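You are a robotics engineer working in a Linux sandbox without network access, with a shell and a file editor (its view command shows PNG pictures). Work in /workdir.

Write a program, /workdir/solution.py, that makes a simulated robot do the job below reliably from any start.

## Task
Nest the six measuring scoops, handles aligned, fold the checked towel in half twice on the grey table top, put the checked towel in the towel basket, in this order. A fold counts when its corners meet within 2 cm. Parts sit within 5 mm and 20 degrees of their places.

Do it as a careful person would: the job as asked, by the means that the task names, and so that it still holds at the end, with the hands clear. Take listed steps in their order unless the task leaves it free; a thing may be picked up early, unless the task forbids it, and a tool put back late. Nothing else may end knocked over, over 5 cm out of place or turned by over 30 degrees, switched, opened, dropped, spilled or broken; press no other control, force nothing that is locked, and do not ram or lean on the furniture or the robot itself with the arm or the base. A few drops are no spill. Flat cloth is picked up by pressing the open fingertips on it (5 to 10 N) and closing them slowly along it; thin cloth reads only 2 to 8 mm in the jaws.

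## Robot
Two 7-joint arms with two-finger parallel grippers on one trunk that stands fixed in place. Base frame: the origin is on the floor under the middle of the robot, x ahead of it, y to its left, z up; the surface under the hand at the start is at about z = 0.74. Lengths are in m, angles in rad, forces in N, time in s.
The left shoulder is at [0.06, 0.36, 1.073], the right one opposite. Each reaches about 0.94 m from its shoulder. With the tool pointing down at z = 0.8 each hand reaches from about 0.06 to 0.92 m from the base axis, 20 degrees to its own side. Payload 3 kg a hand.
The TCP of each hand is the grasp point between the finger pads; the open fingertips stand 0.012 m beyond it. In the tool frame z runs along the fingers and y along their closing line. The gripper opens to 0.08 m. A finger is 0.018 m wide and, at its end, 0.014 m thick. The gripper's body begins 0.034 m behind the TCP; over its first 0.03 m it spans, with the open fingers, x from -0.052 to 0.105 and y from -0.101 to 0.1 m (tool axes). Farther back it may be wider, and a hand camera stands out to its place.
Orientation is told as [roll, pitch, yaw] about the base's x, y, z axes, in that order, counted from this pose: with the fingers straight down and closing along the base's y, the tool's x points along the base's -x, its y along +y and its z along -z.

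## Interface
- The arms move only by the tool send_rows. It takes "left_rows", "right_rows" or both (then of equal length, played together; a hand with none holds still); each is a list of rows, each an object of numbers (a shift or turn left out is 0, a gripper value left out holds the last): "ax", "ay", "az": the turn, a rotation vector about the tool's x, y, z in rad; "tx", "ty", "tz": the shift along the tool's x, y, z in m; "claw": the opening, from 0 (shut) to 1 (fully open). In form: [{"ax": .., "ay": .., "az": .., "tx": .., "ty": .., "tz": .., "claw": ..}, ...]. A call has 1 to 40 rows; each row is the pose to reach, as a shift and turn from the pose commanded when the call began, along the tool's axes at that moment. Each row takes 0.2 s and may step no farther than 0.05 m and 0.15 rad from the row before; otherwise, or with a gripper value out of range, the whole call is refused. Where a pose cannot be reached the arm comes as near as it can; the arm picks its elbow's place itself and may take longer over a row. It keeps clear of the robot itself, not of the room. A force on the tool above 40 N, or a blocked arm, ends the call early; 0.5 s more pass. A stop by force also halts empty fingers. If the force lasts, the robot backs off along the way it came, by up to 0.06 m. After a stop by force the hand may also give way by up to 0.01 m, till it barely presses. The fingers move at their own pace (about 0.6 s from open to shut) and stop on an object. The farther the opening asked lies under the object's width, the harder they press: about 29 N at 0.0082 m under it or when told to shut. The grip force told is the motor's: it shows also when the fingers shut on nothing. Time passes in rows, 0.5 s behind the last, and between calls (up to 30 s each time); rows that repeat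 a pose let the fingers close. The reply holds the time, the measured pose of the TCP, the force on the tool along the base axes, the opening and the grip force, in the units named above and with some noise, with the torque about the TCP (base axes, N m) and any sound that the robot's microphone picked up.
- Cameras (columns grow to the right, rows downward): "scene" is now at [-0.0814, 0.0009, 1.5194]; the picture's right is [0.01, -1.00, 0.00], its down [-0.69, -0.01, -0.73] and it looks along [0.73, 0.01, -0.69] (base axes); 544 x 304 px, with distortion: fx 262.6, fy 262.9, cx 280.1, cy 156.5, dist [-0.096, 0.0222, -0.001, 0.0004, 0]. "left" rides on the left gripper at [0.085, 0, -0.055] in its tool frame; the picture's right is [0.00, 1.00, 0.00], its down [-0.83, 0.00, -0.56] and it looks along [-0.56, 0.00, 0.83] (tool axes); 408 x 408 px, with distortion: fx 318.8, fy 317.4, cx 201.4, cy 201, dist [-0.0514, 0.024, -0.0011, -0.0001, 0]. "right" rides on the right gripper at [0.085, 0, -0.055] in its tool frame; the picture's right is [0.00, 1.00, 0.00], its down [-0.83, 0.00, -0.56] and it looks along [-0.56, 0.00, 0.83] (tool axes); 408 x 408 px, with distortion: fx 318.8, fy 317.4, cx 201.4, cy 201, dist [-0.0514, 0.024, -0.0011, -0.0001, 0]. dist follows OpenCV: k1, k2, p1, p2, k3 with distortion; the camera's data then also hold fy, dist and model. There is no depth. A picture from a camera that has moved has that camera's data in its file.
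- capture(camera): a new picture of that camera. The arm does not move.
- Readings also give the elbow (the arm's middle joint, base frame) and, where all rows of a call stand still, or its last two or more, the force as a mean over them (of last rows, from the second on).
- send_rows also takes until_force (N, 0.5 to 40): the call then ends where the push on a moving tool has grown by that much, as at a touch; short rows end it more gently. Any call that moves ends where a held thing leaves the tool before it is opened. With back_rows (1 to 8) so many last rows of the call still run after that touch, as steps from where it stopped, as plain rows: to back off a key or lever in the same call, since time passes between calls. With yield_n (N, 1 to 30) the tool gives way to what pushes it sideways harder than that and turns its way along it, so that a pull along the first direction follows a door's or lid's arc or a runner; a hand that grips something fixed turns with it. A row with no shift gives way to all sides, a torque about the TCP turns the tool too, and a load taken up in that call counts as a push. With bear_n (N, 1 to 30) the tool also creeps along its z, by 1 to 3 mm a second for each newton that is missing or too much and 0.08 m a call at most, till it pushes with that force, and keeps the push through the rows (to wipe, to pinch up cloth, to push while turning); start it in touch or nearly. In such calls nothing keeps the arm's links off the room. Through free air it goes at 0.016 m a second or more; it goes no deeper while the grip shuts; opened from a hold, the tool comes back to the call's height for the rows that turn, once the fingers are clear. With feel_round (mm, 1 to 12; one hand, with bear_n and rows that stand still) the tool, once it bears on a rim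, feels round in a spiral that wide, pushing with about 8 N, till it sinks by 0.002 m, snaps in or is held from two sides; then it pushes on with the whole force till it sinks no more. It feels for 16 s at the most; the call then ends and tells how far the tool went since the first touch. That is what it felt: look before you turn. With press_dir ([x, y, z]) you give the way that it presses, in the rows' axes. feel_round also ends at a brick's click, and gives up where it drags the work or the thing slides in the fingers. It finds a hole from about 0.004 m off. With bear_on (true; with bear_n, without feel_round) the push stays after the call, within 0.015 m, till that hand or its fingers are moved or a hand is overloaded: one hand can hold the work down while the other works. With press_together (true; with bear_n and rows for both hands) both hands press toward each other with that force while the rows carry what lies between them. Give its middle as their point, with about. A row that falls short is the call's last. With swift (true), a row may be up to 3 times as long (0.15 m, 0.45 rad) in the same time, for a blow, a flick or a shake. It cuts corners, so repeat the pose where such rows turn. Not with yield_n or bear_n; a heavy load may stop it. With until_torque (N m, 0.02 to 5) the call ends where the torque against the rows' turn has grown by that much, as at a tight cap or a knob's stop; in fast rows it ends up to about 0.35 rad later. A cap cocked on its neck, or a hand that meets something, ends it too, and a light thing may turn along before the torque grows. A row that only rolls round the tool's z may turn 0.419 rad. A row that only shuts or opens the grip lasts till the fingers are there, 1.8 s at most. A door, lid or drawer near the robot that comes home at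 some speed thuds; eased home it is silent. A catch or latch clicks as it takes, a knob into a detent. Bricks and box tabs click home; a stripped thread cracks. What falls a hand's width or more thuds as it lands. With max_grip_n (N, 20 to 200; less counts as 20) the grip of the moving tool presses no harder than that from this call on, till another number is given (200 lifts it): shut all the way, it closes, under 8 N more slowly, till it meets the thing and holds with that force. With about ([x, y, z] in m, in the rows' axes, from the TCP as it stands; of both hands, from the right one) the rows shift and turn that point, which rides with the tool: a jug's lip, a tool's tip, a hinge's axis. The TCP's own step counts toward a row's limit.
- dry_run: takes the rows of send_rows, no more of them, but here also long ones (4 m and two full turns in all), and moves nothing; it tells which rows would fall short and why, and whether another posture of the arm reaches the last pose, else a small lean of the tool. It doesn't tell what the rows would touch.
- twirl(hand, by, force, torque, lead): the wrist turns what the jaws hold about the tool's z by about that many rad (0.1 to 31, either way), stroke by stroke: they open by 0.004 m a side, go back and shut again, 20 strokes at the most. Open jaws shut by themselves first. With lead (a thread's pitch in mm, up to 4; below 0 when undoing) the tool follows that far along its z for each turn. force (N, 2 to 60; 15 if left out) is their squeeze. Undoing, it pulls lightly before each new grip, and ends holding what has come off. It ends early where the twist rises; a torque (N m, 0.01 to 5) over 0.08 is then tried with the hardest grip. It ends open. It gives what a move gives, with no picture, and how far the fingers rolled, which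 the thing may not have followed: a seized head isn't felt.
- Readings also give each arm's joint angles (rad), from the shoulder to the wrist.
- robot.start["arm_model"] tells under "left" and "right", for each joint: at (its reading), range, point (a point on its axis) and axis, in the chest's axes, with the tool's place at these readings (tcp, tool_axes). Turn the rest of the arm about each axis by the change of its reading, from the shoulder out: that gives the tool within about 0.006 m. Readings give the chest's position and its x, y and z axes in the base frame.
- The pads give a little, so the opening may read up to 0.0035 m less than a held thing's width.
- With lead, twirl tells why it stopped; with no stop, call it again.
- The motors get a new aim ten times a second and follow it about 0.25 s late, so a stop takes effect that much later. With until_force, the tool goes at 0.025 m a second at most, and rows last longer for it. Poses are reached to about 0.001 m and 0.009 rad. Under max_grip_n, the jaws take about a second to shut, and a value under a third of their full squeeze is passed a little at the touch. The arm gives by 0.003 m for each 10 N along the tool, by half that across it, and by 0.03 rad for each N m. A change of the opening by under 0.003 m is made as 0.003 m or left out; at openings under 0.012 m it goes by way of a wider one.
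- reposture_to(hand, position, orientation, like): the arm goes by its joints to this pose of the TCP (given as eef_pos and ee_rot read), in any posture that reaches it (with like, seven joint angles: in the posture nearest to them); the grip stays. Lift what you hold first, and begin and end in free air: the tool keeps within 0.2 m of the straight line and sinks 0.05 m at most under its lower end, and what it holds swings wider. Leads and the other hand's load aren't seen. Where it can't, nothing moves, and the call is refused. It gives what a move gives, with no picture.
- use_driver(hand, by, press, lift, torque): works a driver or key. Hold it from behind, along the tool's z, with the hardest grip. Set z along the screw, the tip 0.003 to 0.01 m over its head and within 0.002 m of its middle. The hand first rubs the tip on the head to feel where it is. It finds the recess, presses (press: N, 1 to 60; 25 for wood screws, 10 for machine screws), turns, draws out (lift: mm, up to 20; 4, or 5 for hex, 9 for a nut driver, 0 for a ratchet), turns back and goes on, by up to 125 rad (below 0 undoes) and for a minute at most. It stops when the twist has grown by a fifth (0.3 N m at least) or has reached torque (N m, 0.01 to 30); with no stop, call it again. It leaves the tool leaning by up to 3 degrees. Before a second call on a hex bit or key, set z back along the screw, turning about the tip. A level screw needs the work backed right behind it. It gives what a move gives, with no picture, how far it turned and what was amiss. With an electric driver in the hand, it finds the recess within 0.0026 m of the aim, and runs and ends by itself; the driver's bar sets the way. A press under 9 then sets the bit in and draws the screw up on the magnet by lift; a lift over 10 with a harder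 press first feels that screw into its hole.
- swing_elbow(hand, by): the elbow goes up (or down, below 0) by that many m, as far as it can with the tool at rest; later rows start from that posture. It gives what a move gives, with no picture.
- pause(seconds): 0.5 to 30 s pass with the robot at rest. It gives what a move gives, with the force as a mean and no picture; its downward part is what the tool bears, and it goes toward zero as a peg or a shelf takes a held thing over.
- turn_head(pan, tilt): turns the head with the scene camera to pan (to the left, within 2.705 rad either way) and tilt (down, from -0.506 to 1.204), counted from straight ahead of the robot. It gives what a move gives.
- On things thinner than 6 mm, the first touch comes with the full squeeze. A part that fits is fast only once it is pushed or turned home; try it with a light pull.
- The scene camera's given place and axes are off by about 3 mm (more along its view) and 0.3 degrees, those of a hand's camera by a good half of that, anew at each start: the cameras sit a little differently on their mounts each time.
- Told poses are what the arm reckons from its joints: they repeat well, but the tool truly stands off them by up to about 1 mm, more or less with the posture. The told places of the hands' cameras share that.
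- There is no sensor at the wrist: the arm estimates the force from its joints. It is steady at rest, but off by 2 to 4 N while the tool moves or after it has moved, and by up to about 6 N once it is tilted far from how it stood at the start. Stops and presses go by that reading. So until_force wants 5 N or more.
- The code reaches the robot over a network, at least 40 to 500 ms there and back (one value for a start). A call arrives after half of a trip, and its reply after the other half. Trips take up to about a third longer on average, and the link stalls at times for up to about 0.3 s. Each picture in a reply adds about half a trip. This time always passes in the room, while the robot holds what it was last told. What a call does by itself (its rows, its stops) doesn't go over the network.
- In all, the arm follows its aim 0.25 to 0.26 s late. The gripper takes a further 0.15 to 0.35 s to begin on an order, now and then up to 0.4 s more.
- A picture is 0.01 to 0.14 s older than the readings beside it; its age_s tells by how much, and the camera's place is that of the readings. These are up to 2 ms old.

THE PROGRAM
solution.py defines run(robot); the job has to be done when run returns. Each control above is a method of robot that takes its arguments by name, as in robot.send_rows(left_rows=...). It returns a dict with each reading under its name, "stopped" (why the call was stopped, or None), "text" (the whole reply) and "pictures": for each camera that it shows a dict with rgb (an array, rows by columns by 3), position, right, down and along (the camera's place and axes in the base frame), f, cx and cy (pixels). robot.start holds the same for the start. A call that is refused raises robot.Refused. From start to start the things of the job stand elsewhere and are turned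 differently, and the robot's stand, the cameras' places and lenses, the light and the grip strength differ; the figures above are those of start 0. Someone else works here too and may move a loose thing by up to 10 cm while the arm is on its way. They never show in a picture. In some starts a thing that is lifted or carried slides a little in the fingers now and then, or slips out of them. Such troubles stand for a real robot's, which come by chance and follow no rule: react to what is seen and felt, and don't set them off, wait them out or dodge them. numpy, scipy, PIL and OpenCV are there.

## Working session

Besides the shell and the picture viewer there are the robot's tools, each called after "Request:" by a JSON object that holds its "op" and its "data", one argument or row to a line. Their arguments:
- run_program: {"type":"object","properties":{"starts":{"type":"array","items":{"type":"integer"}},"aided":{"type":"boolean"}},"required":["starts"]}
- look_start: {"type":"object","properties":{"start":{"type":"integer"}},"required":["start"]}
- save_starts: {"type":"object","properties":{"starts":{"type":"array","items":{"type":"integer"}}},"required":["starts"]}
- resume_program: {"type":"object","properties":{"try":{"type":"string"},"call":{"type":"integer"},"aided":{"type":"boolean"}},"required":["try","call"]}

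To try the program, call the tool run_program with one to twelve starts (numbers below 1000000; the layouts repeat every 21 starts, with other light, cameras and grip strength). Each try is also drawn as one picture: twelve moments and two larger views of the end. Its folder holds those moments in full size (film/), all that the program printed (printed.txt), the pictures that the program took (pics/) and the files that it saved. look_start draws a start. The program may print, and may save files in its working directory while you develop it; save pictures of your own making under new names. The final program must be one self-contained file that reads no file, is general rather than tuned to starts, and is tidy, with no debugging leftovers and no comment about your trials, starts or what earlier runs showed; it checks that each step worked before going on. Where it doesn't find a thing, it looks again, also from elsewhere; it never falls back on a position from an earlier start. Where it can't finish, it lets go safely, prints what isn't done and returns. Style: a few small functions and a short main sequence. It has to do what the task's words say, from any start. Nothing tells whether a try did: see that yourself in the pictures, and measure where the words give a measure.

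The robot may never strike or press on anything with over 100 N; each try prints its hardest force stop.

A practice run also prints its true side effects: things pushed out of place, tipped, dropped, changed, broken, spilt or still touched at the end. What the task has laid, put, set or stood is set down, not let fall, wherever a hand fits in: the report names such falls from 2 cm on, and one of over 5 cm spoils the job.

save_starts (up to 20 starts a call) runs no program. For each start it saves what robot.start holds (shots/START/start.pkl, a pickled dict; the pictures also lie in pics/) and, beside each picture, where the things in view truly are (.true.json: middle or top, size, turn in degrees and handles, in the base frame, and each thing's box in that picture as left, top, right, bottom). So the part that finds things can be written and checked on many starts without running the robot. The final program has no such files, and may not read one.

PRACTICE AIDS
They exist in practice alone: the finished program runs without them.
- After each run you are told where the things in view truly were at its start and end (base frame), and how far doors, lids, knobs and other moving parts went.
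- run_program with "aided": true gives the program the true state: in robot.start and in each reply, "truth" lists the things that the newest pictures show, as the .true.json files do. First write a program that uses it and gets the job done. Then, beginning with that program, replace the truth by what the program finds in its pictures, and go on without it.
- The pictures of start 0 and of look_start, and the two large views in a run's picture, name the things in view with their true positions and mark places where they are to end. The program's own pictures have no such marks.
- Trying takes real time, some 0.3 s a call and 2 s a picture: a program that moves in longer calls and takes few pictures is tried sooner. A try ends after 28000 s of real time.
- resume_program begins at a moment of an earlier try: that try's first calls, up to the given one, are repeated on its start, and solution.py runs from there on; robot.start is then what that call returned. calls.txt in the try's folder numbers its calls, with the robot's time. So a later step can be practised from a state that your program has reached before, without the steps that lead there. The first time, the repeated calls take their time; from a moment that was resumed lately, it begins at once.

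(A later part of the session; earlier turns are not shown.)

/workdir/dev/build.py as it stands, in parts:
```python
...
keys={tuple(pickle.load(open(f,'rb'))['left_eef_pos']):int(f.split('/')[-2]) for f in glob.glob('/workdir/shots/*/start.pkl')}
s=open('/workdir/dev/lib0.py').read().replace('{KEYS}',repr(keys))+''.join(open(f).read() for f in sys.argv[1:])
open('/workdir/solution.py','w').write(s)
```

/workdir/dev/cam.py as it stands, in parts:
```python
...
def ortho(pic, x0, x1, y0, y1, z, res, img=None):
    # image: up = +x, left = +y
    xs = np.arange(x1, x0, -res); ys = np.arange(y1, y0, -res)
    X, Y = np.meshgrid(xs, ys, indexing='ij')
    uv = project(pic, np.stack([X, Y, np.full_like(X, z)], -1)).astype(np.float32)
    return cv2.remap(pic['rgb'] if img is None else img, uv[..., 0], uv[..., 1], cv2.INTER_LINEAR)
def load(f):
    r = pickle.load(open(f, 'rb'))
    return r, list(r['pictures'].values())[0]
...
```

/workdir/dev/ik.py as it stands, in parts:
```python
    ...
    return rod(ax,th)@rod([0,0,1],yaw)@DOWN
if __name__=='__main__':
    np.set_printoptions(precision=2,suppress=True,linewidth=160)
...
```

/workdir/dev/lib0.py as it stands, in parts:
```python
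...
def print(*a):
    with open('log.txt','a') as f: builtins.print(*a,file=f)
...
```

View /workdir/runs/025_start24/film.png

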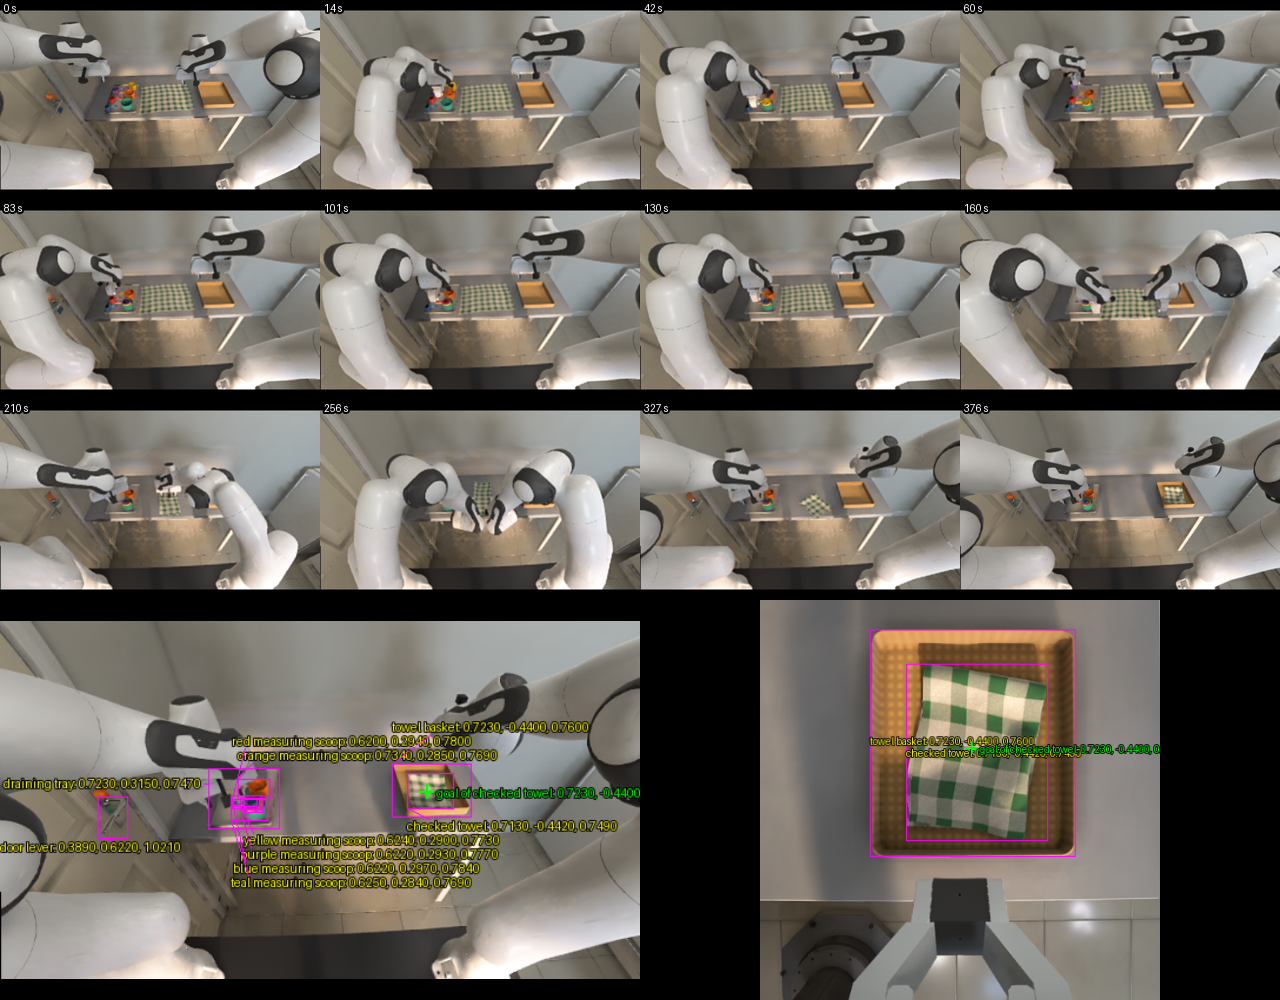

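```bash
cd /workdir && cat dev/mont.py; cat > dev/pm.py <<'E'
"""pm.py out cols scale pkl...  montage of pickled pictures"""
import sys,cv2,numpy as np
sys.path.insert(0,'/workdir/dev')
from cam import *
def montage(ims,cols,out,labels=None):
    h=max(i.shape[0] for i in ims); w=max(i.shape[1] for i in ims)
    rows=(len(ims)+cols-1)//cols
    M=np.zeros((rows*h,cols*w,3),np.uint8)
    for k,i in enumerate(ims):
        if i.ndim==2: i=np.dstack([i]*3)
        i=np.ascontiguousarray(i.astype(np.uint8))
        if labels: cv2.putText(i,labels[k],(3,12),0,0.42,(255,255,255),3); cv2.putText(i,labels[k],(3,12),0,0.42,(0,0,0),1)
        M[k//cols*h:k//cols*h+i.shape[0],k%cols*w:k%cols*w+i.shape[1]]=i
    cv2.imwrite(out,M[:,:,::-1])
if __name__=='__main__':
    s=float(sys.argv[3]); fs=sys.argv[4:]
    montage([cv2.resize(load(f)[1]['rgb'],None,fx=s,fy=s,interpolation=cv2.INTER_AREA if s<1 else cv2.INTER_CUBIC) for f in fs],int(sys.argv[2]),sys.argv[1],[f.split('start')[-1][:-4] for f in fs])
E
python3 dev/pm.py dev/m.png 4 1 runs/025_start{37,24,11,7}/v04* runs/025_start37/v{05,06,07,08}* runs/025_start11/v{09,10,24,29}* 
```

```text
import sys,cv2,numpy as np,glob
out,cols,sc=sys.argv[1],int(sys.argv[2]),float(sys.argv[3])
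ims=[]
S=int(408*sc)
for f in sys.argv[4:]:
    im=cv2.imread(f)
    if im.shape[:2]==(304,544): im=im[30:274,150:394]
    k=S/max(im.shape[:2])
    im=cv2.resize(im,None,fx=k,fy=k,interpolation=cv2.INTER_CUBIC if k>1 else cv2.INTER_AREA)
    im=(255*(im/255.)**0.8).astype(np.uint8)
    cv2.putText(im,f.split('/')[-1][:-4],(3,12),0,0.4,(0,255,255),1)
    ims.append(cv2.copyMakeBorder(im,0,S+2-im.shape[0],0,S+2-im.shape[1],0))
while len(ims)%cols: ims.append(np.zeros_like(ims[0]))
cv2.imwrite(out,np.vstack([np.hstack(ims[i:i+cols]) for i in range(0,len(ims),cols)]))
```

View /workdir/dev/m.png

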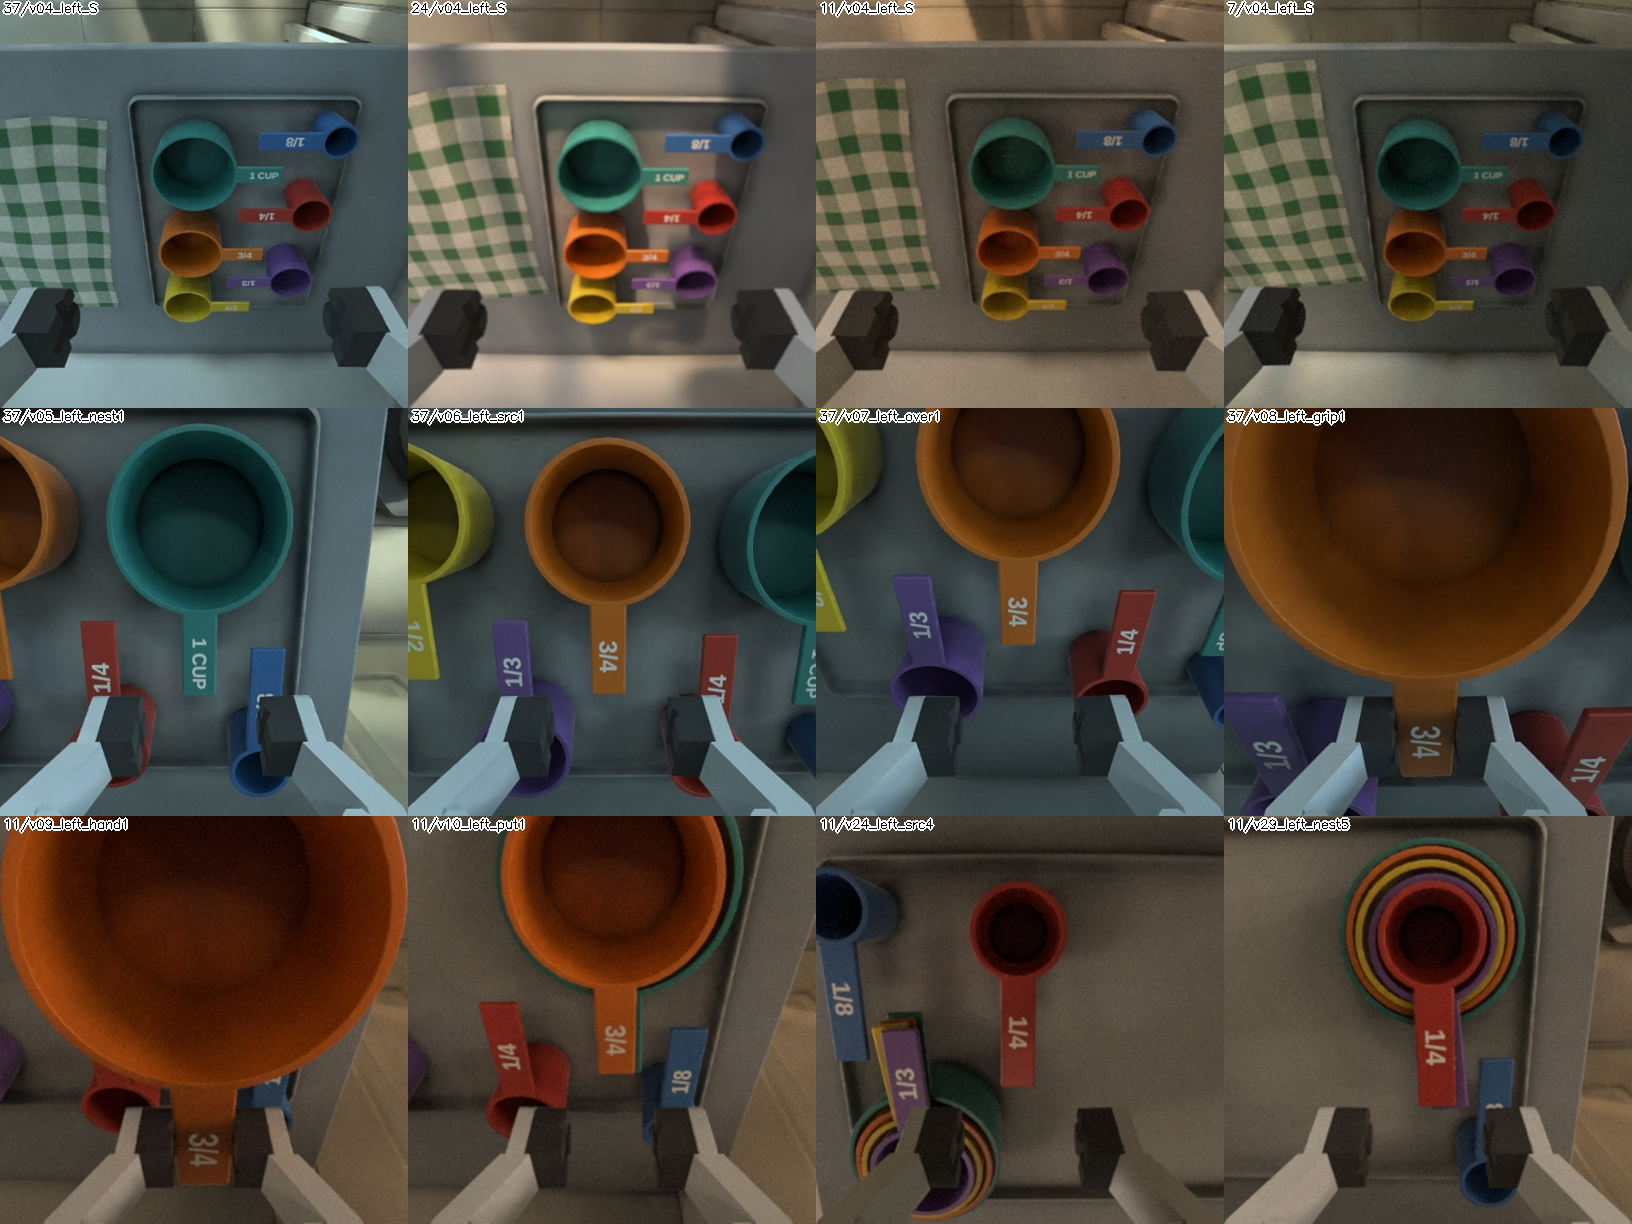

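```bash
cd /workdir && python3 dev/pm.py dev/m.png 4 1 runs/025_start24/v{36,37,38,40,42,43,44,45,48,50,53,54}* 
```

```text
(no output)
```

View /workdir/dev/m.png

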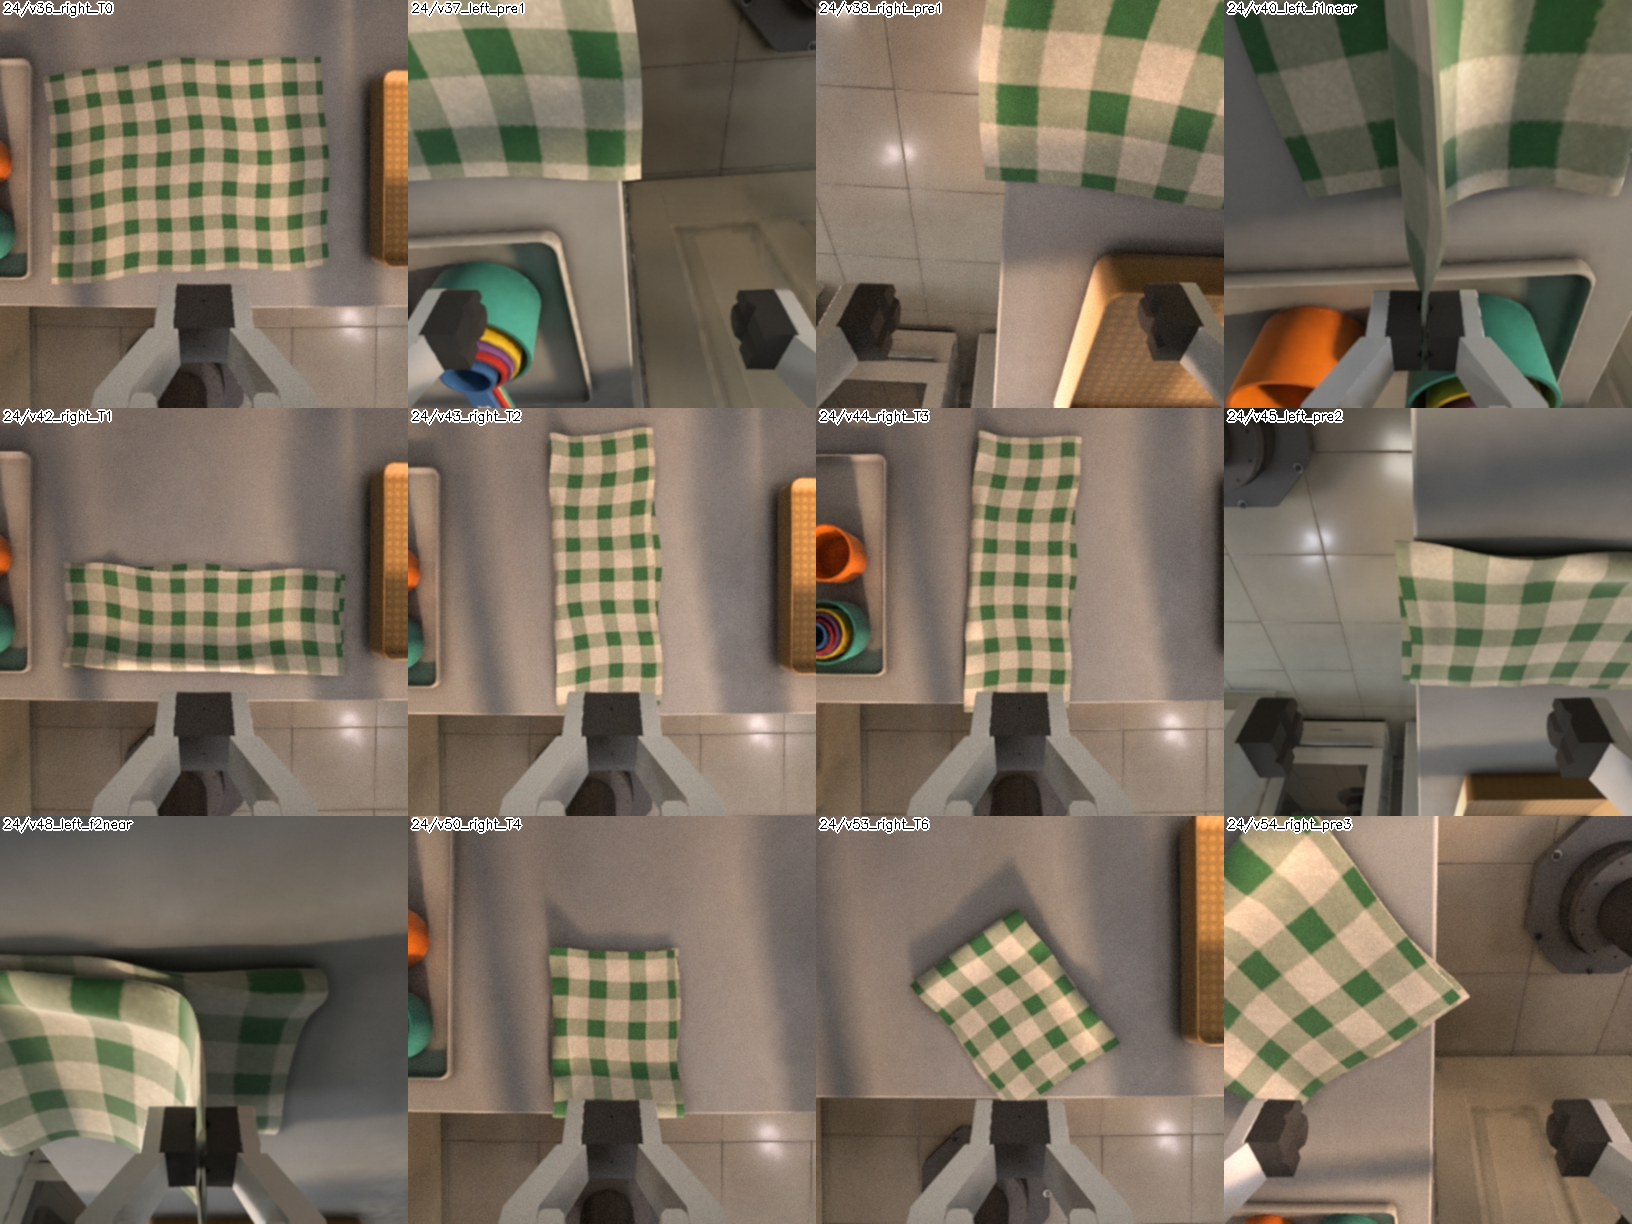

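```bash
cd /workdir && cat > dev/g1.py <<'E'
import sys,glob
sys.path.insert(0,'/workdir/dev')
from pm import *
ims=[];L=[]
for s in (37,24,11,7):
  for t in ('v36','v37','v38','v40'):
    r,p=load(glob.glob(f'runs/025_start{s}/{t}*')[0])
    l=np.log(cv2.GaussianBlur(p['rgb'].astype(np.float32),(0,0),1.0)+4)
    g=l[...,1]-0.5*(l[...,0]+l[...,2])
    g0=np.percentile(g,15)
    ims.append(cv2.applyColorMap(np.clip((g-g0+0.03)*255/0.2,0,255).astype(np.uint8),cv2.COLORMAP_TURBO)[:,:,::-1]); L.append(f'{s} {t} {g0:.3f}')
montage(ims,4,'dev/m.png',L)
E
python3 dev/g1.py
```

```text
(no output)
```

View /workdir/dev/m.png

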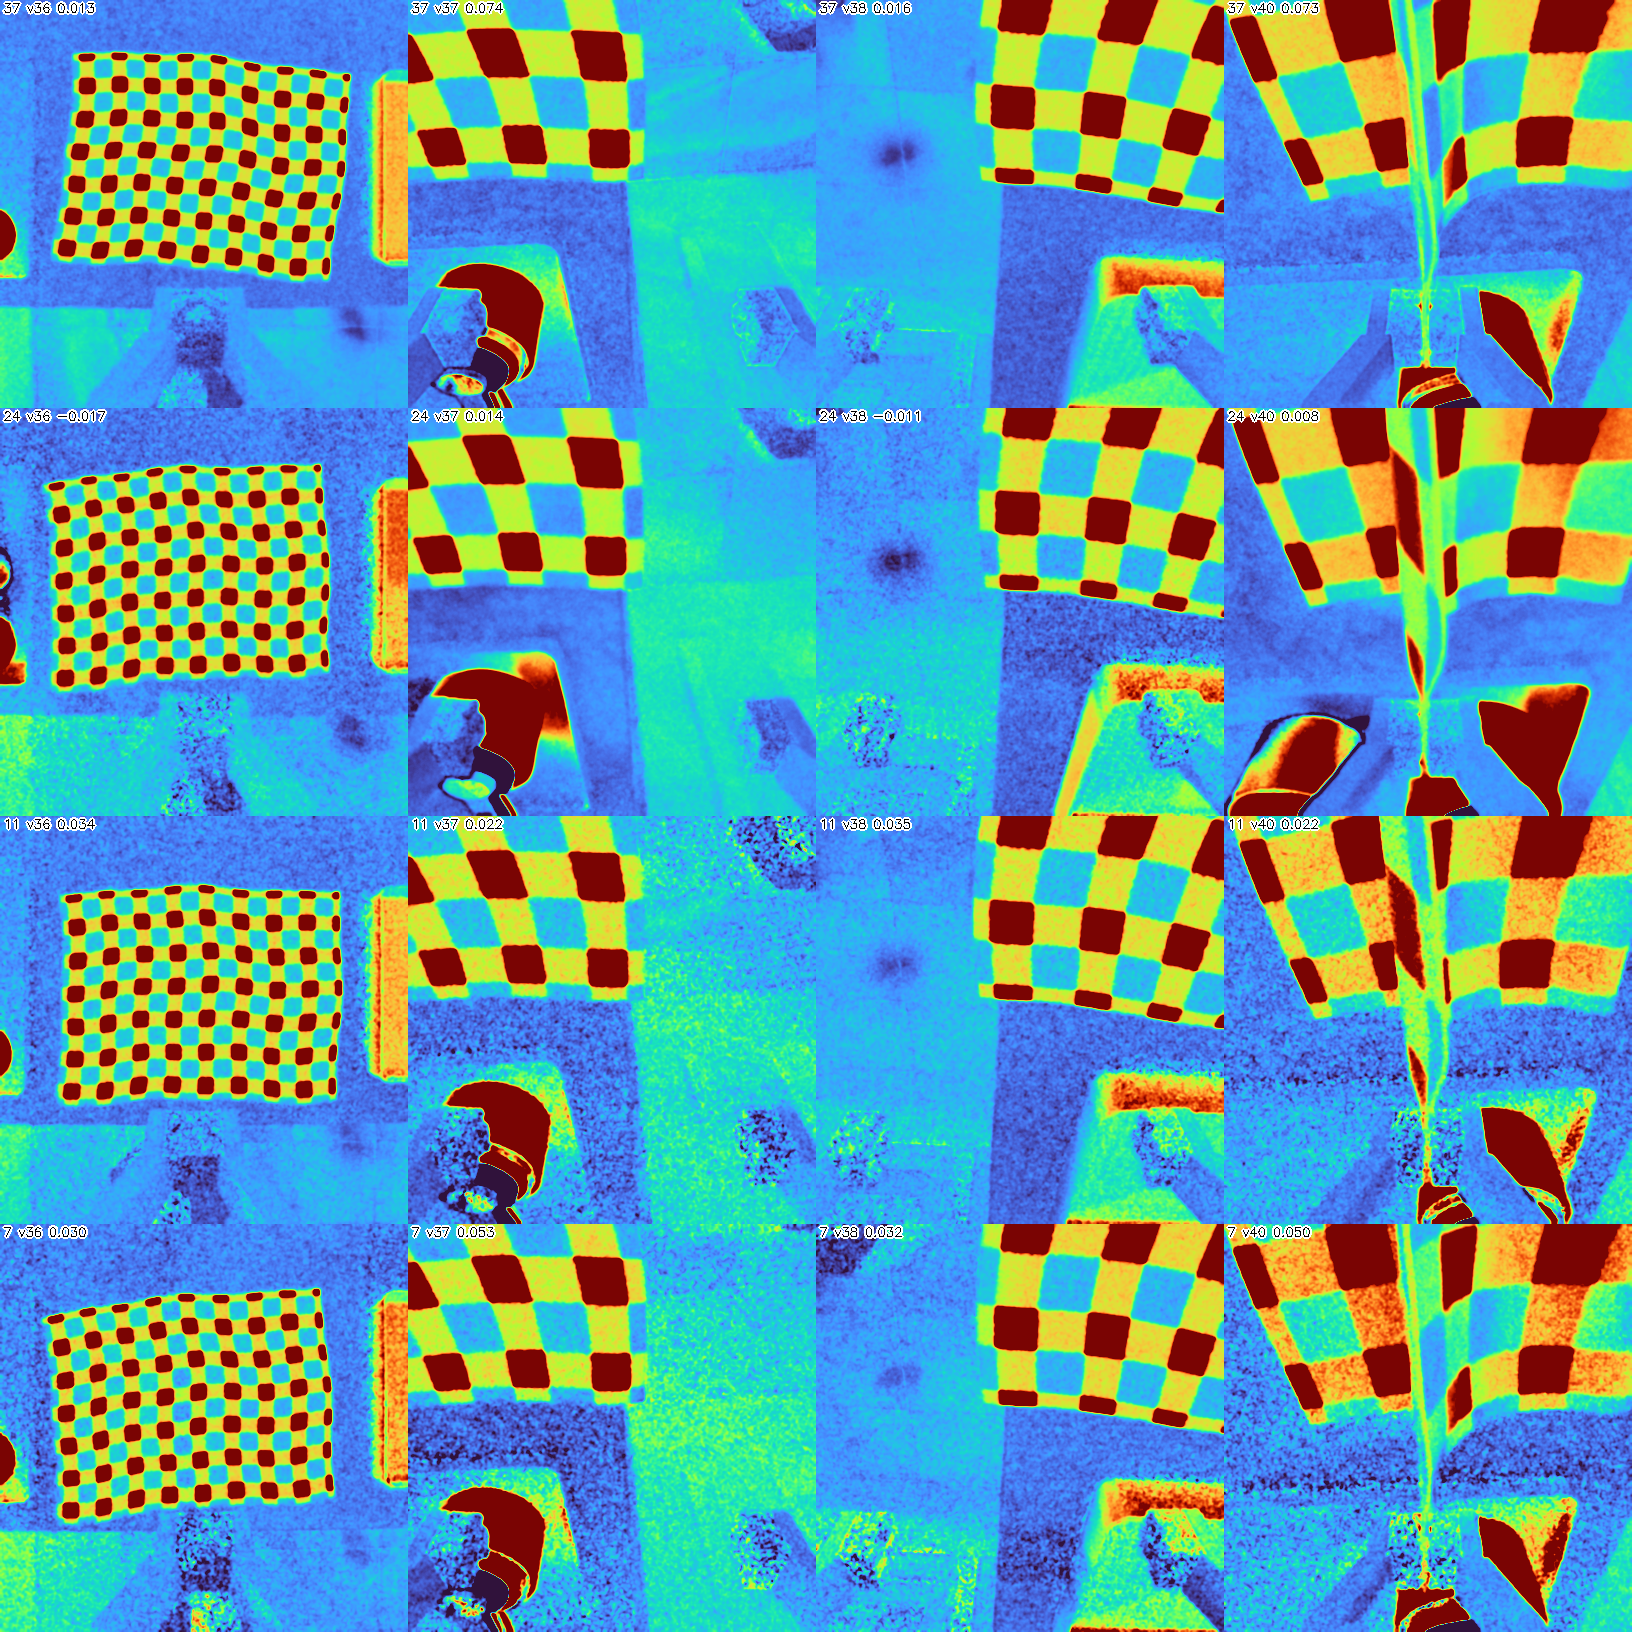

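```bash
cd /workdir && python3 dev/pm.py dev/m.png 4 0.75 runs/025_start24/v{08,10,14,15,20,21,32,33}* ; sed -n 12,20p runs/025_start24/calls.txt | cut -c1-250; sed -n 8,12p runs/025_start24/arm.txt | cut -c1-120
cat > dev/c1.py <<'E'
import sys,glob
sys.path.insert(0,'/workdir/dev')
from pm import *
SC=[('teal',.133,.044),('orange',.126,.039),('yellow',.118,.0335),('purple',.111,.0285),('red',.103,.023),('blue',.096,.018)]
def hs(c):
    c=c/c.sum(-1,keepdims=True)
    a=c[...,0]-0.5*(c[...,1]+c[...,2]); b=0.866*(c[...,1]-c[...,2])
    return np.degrees(np.arctan2(b,a)),np.hypot(a,b)
for f in sorted(glob.glob('runs/024_start*/v04*')):
    r,p=load(f); T={t['name'].split()[0]:t for t in r['truth']}
    yt=T['grey']['top'][1]
    grey=np.median(ortho(p,0.52,0.55,yt+0.25,yt+0.5,0.74,0.002).reshape(-1,3),0)
    out=[]
    for n,L,R in SC:
        t=T[n]; a=np.radians(t['yaw']); c=np.array(t['centre'][:2])-(L/2-R)*np.array([np.cos(a),np.sin(a)])
        o=ortho(p,c[0]-R,c[0]+R,c[1]-R,c[1]+R,0.7935,0.001).astype(np.float32); k=o.shape[0]
        yy,xx=np.mgrid[:k,:o.shape[1]]; m=np.hypot(yy-k/2,xx-k/2)<k/2-3
        h,s=hs((cv2.GaussianBlur(o,(0,0),1)[m]+2)/grey)
        if n in('teal','purple','blue'): h%=360
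        out.append('%s %d..%d s%.2f'%(n[0],*np.percentile(h,[3,97]),np.percentile(s,3)))
    h,s=hs((cv2.GaussianBlur(ortho(p,0.52,0.55,yt+0.25,yt+0.5,0.74,0.002).astype(np.float32),(0,0),1)+2)/grey)
    print(f.split('/')[1][4:],grey,*out,'tab s%.2f'%np.percentile(s,99))
E
python3 dev/c1.py
```

```text
12 10.5 s capture
13 12.3 s send_rows
14 14.2 s send_rows
15 14.5 s capture
16 15.9 s send_rows
17 17.9 s send_rows
18 18.1 s capture
19 21.5 s send_rows
20 23.2 s send_rows
15.9 send_rows [0.73, 0.31, 0.85] [0.0, 0.0, 1.57] [0.32, 0.32, 1.27] [0.23, 0.67, -0.19, 1.7, 0.17, 0.79, 1.54] [0.5, -
17.9 send_rows [0.62, 0.32, 0.86] [0.0, 0.0, 1.57] [0.25, 0.32, 1.34] [0.29, 0.38, -0.22, 2.16, 0.14, 0.62, 1.54] [0.5, 
21.5 send_rows [0.63, 0.32, 0.81] [-0.0, 0.0, 1.57] [0.28, 0.32, 1.31] [0.27, 0.51, -0.18, 2.15, 0.19, 0.5, 1.5] [0.5, -
23.2 send_rows [0.63, 0.32, 0.81] [-0.0, 0.0, 1.57] [0.28, 0.32, 1.31] [0.27, 0.51, -0.18, 2.14, 0.19, 0.5, 1.51] [0.5, 
24.5 send_rows [0.62, 0.32, 0.86] [0.0, -0.0, 1.57] [0.25, 0.32, 1.33] [0.3, 0.39, -0.23, 2.16, 0.14, 0.61, 1.54] [0.5, 
start10 [ 97. 107. 112.] t 167..176 s0.15 o 15..23 s0.34 y 43..47 s0.28 p 268..279 s0.11 r 1..5 s0.37 b 212..220 s0.21 tab s0.01
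start11 [87. 79. 69.] t 154..176 s0.13 o 10..24 s0.34 y 41..47 s0.20 p 271..290 s0.08 r 0..6 s0.24 b 212..222 s0.14 tab s0.01
start18 [81. 85. 93.] t 169..176 s0.17 o 12..23 s0.37 y 43..47 s0.31 p 270..277 s0.13 r 1..4 s0.39 b 212..224 s0.22 tab s0.00
start24 [145.  135.  121.5] t 170..181 s0.20 o 13..25 s0.39 y 42..47 s0.32 p 266..282 s0.14 r 1..5 s0.44 b 215..221 s0.26 tab s0.05
start29 [76. 77. 76.] t 168..176 s0.19 o 10..23 s0.39 y 42..47 s0.30 p 270..277 s0.13 r 0..4 s0.43 b 214..222 s0.24 tab s0.01
start36 [105. 103.  90.] t 161..177 s0.14 o 15..25 s0.35 y 44..47 s0.16 p 270..284 s0.05 r 2..5 s0.25 b 212..219 s0.16 tab s0.01
start37 [75. 93. 99.] t 170..176 s0.19 o 13..22 s0.41 y 43..46 s0.33 p 265..274 s0.13 r 1..4 s0.39 b 212..222 s0.19 tab s0.01
start7 [68. 69. 63.] t 162..179 s0.17 o 8..25 s0.38 y 41..48 s0.23 p 267..285 s0.09 r 0..5 s0.28 b 212..225 s0.16 tab s0.01
```

View /workdir/dev/m.png

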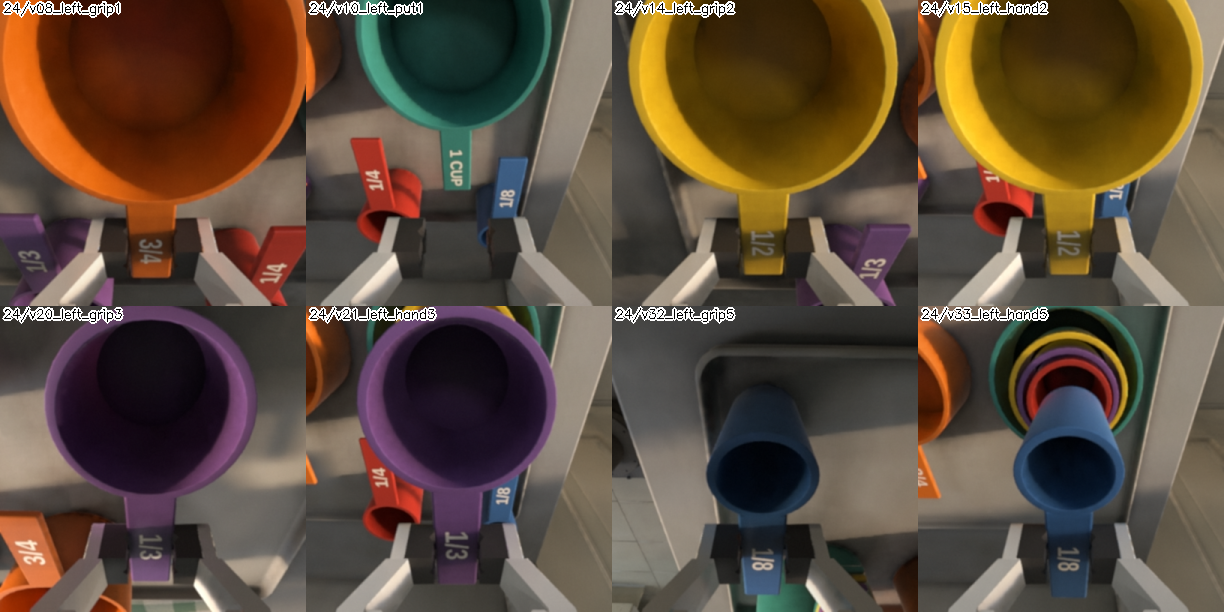

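```bash
cd /workdir && cat > dev/g2.py <<'E'
import sys,glob
sys.path.insert(0,'/workdir/dev')
from pm import *
def gt(im):
    l=np.log(im.astype(np.float32)+4); return l[...,1]-0.5*(l[...,0]+l[...,2]), l[...,0]-l[...,2]
for f in sorted(glob.glob('runs/024_start*/v02*'))+sorted(glob.glob('runs/025_start*/v36*')):
    r,p=load(f); T={t['name'].split()[0]:t for t in r['truth']}
    p['rgb']=cv2.GaussianBlur(p['rgb'].astype(np.float32),(0,0),1)
    c=T['checked']['centre']; yt=-0.06 if 'grey' not in T else T['grey']['top'][1]
    g0,t0=[np.median(v) for v in gt(ortho(p,0.54,0.6,yt-0.25,yt-0.22,0.74,0.002))]
    o=ortho(p,c[0]-0.1,c[0]+0.1,c[1]-0.15,c[1]+0.05,0.741,0.002); g,t=gt(o); g-=g0;t-=t0
    s='%s'%f[5:18]
    for n,a,b in (('w',5,15),('l',40,60),('d',85,95)):
        m=(g>=np.percentile(g,a))&(g<=np.percentile(g,b)); s+=' %s g%.3f t%.2f..%.2f'%(n,np.median(g[m]),*np.percentile(t[m],[2,98]))
    o=ortho(p,0.6,0.84,yt-0.30,yt-0.26,0.76,0.002); g,t=gt(o); m=o.sum(-1)>0
    s+=' bask g%.2f..%.2f t%.2f..%.2f'%(*np.percentile((g-g0)[m],[10,90]),*np.percentile((t-t0)[m],[10,90]))
    o=ortho(p,0.47,0.505,yt-0.25,yt+0.05,0.74,0.002); g,t=gt(o); m=o.sum(-1)>0
    s+=' floor g%.3f..%.3f t%.2f..%.2f'%(*np.percentile((g-g0)[m],[10,90]),*np.percentile((t-t0)[m],[10,90]))
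    print(s)
E
python3 dev/g2.py; python3 dev/pm.py dev/m.png 4 0.7 runs/024_start{10,18,29,36}/v02* runs/024_start{10,18,29,36}/v01* runs/025_start{37,24,11,7}/v52*  runs/025_start{37,24,11,7}/v55*; python3 - <<'E'
import pickle
s=pickle.load(open('/workdir/shots/7/start.pkl','rb'))
for h in ('left','right'):
    m=s['arm_model'][h]; print(h, m.keys() if isinstance(m,dict) else type(m)); 
    print([ (j['at'],j['range']) for j in m['joints']] if 'joints' in m else m)
E
```

```text
024_start10/v w g0.022 t0.12..0.14 l g0.083 t0.10..0.12 d g0.347 t-0.08..0.03 bask g0.07..0.11 t0.58..0.72 floor g0.023..0.038 t0.12..0.19
024_start11/v w g0.027 t0.11..0.13 l g0.085 t0.09..0.12 d g0.345 t-0.07..0.04 bask g0.07..0.11 t0.55..0.72 floor g0.020..0.036 t0.14..0.31
024_start18/v w g0.021 t0.12..0.13 l g0.082 t0.09..0.11 d g0.331 t-0.08..0.02 bask g0.08..0.10 t0.65..0.73 floor g0.020..0.042 t0.04..0.18
024_start24/v w g0.024 t0.17..0.22 l g0.084 t0.17..0.22 d g0.298 t0.04..0.17 bask g0.09..0.13 t0.69..0.90 floor g0.022..0.047 t0.23..0.34
024_start29/v w g0.021 t0.10..0.12 l g0.081 t0.09..0.12 d g0.287 t-0.04..0.05 bask g0.06..0.12 t0.58..0.78 floor g0.025..0.040 t0.17..0.22
024_start36/v w g0.016 t0.08..0.10 l g0.081 t0.07..0.09 d g0.322 t-0.08..0.01 bask g0.09..0.11 t0.65..0.71 floor g-0.005..0.037 t-0.02..0.29
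024_start37/v w g0.023 t0.10..0.12 l g0.081 t0.08..0.10 d g0.323 t-0.07..0.03 bask g0.08..0.12 t0.62..0.74 floor g0.020..0.031 t0.15..0.36
024_start7/v0 w g-0.032 t-0.29..0.09 l g0.071 t-0.02..0.11 d g0.280 t-0.10..0.07 bask g0.10..0.13 t0.65..0.76 floor g0.010..0.045 t0.02..0.18
025_start11/v w g0.027 t0.11..0.14 l g0.089 t0.09..0.12 d g0.415 t-0.11..0.03 bask g0.09..0.12 t0.67..0.74 floor g-0.001..0.022 t0.02..0.15
025_start24/v w g0.024 t0.18..0.23 l g0.089 t0.17..0.23 d g0.378 t-0.01..0.16 bask g0.09..0.14 t0.68..0.90 floor g-0.009..0.028 t-0.01..0.18
025_start37/v w g0.025 t0.10..0.12 l g0.088 t0.08..0.10 d g0.414 t-0.12..0.00 bask g0.10..0.12 t0.66..0.71 floor g-0.008..0.025 t-0.01..0.15
025_start7/v3 w g0.019 t0.01..0.12 l g0.086 t-0.01..0.13 d g0.418 t-0.15..0.05 bask g0.09..0.13 t0.60..0.79 floor g-0.007..0.018 t-0.11..0.07
left dict_keys(['at', 'range', 'point', 'axis', 'slides', 'tcp', 'tool_axes'])
{'at': [-0.00977, -0.3468, 0.01484, 2.46301, 0.00559, 1.02556, 0.00105], 'range': [[-2.86234, 2.86234], [-1.72788, 1.72788], [-2.86234, 2.86234], [0.10472, 3.03687], [-2.86234, 2.86234], [-0.57596, 3.12414], [-3.64774, 2.07694]], 'point': [[0.06, 0.36, 0.0], [0.06, 0.36, 0.0], [-0.0474, 0.3589, 0.2972], [0.0302, 0.3585, 0.3252], [0.4013, 0.3576, 0.1965], [0.4013, 0.3576, 0.1965], [0.4893, 0.3575, 0.0895]], 'axis': [[0.0, 0.0, -1.0], [-0.0098, 1.0, 0.0], [0.3398, 0.0033, -0.9405], [0.0041, 1.0, 0.005], [-0.8549, 0.0009, 0.5188], [0.0012, 1.0, 0.0002], [0.0003, -0.0002, 1.0]], 'slides': [False, False, False, False, False, False, False], 'tcp': [0.4892, 0.3575, -0.0105], 'tool_axes': [[-1.0, 0.0001, 0.0003], [0.0001, 1.0, 0.0002], [-0.0003, 0.0002, -1.0]]}
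right dict_keys(['at', 'range', 'point', 'axis', 'slides', 'tcp', 'tool_axes'])
{'at': [0.34121, 0.18012, 0.09529, 1.98653, -0.02077, 0.97599, 0.44698], 'range': [[-2.86234, 2.86234], [-1.72788, 1.72788], [-2.86234, 2.86234], [0.10472, 3.03687], [-2.86234, 2.86234], [-0.57596, 3.12414], [-3.64774, 2.07694]], 'point': [[0.06, -0.36, 0.0], [0.06, -0.36, 0.0], [0.1133, -0.3411, 0.3109], [0.1868, -0.3066, 0.2962], [0.5161, -0.1509, 0.1493], [0.5161, -0.1509, 0.1493], [0.5955, -0.1129, 0.0423]], 'axis': [[0.0, 0.0, 1.0], [-0.3346, 0.9423, 0.0], [0.1688, 0.0599, 0.9838], [-0.4213, 0.9068, 0.017], [0.747, 0.3576, -0.5605], [-0.4319, 0.9019, -0.0001], [-0.0001, -0.0002, -1.0]], 'slides': [False, False, False, False, False, False, False], 'tcp': [0.5955, -0.1129, -0.0577], 'tool_axes': [[-1.0, 0.0004, 0.0001], [0.0004, 1.0, -0.0002], [-0.0001, -0.0002, -1.0]]}
```

View /workdir/dev/m.png

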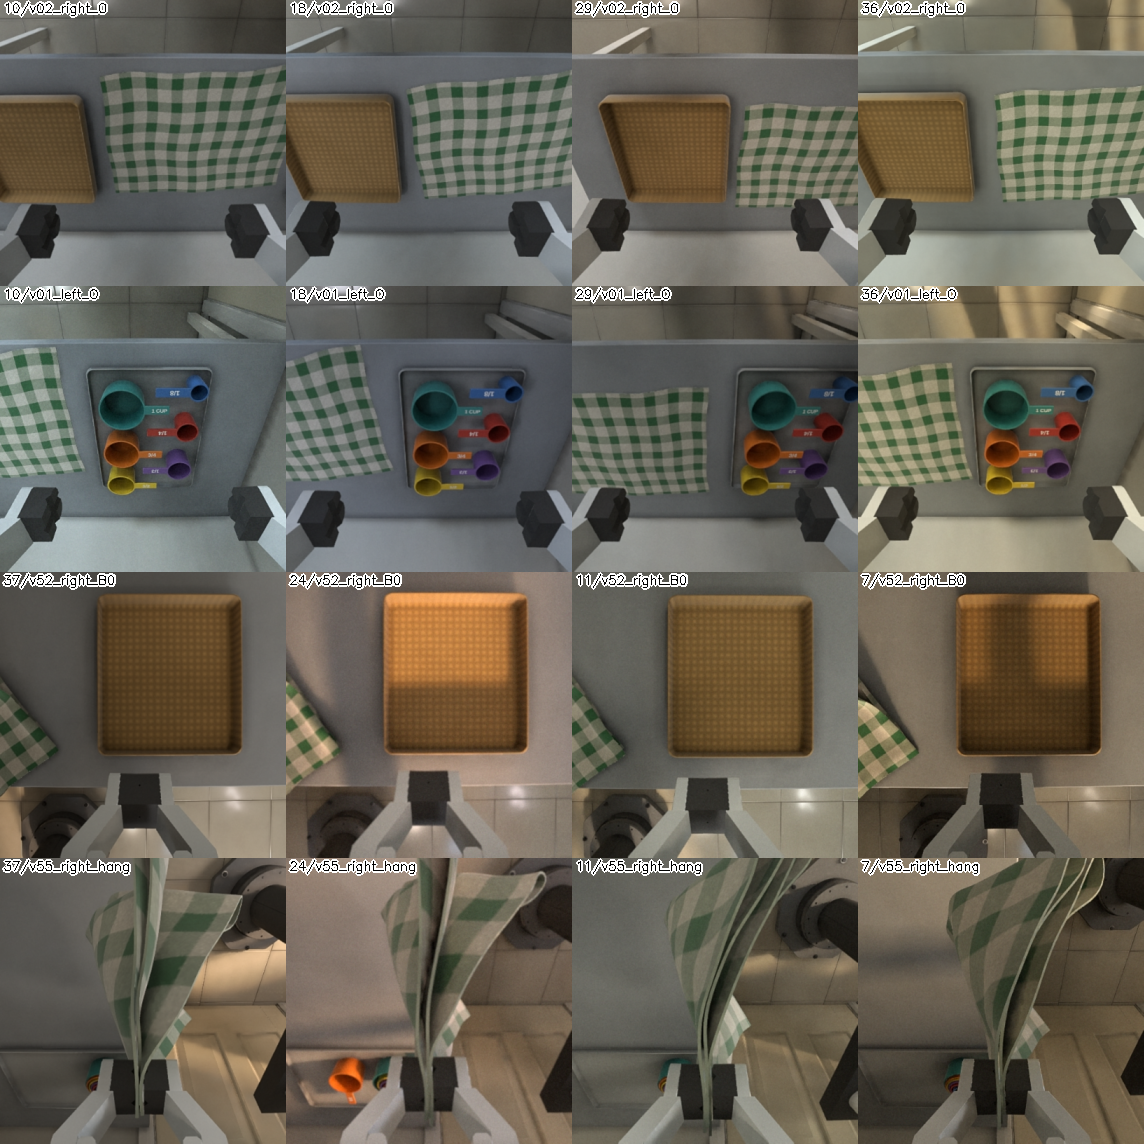

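```bash
cd /workdir && cat > dev/g3.py <<'E'
import sys,glob
sys.path.insert(0,'/workdir/dev')
from pm import *
ims=[];L=[]
for s in (37,24,11,7):
  for t in ('v36','v42'):
    r,p=load(glob.glob(f'runs/025_start{s}/{t}*')[0]); y=p['position'][1]
    o=ortho(p,0.46,0.56,y-0.28,y+0.28,0.74,0.0007)
    o2=np.clip(o*(150/np.median(o[:30])),0,255); o2[int((0.56-0.5125)/0.0007),:15]=(255,0,0)
    ims.append(o2); L.append(f'{s} {t}')
    o=ortho(p,0.4905,0.5305,y-0.28,y+0.28,0.74,0.002).astype(np.float32)
    m=np.r_[0:90,190:280]
    l=np.log(o+4)[:,m]; 
    if t=='v42':
        print(s,'lum',np.round(100*np.median(l.mean(-1)-l.mean(-1)[:1],1)).astype(int)[::-1])
        w=l[...,0]-l[...,2]; print(s,'  t',np.round(100*np.mean(w-w[:1],1)).astype(int)[::-1])
montage(ims,2,'dev/m.png',L); print(np.round(np.arange(0.5305,0.4905,-0.002)[::-1]*1000-512.5))
E
python3 dev/g3.py
```

```text
37 lum [33 32 32 33 32 31 31 31 31 31 31 20  3  1  1  1  1  1  1  0]
37   t [24 24 24 24 25 25 25 25 25 24 18 10  4  1  0  0  0  0  0  0]
24 lum [-24 -23 -24 -22 -22 -22 -25 -24 -21 -23 -21  -8  12   6   1   0   0   1
   0   0]
24   t [11 11 11 12 12 12 12 12 13 13 13  8  2  1  1  0  0  0  0  0]
11 lum [12 12 12 13 13 12 12 12 12 12 17 17  2  0  1  1  1  0  0  0]
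11   t [19 19 19 19 19 19 20 19 19 17  9  3  1  0  0  0  0  0  0  0]
7 lum [-23 -22 -22 -22 -22 -23 -24 -22 -22 -22 -20  12  21   3   0   1   1   0
   0   0]
7   t [12 12 12 12 12 12 12 12 12 12 11  3 -1  1  1  0  0  0  0  0]
[-20. -18. -16. -14. -12. -10.  -8.  -6.  -4.  -2.   0.   2.   4.   6.
   8.  10.  12.  14.  16.  18.]
```

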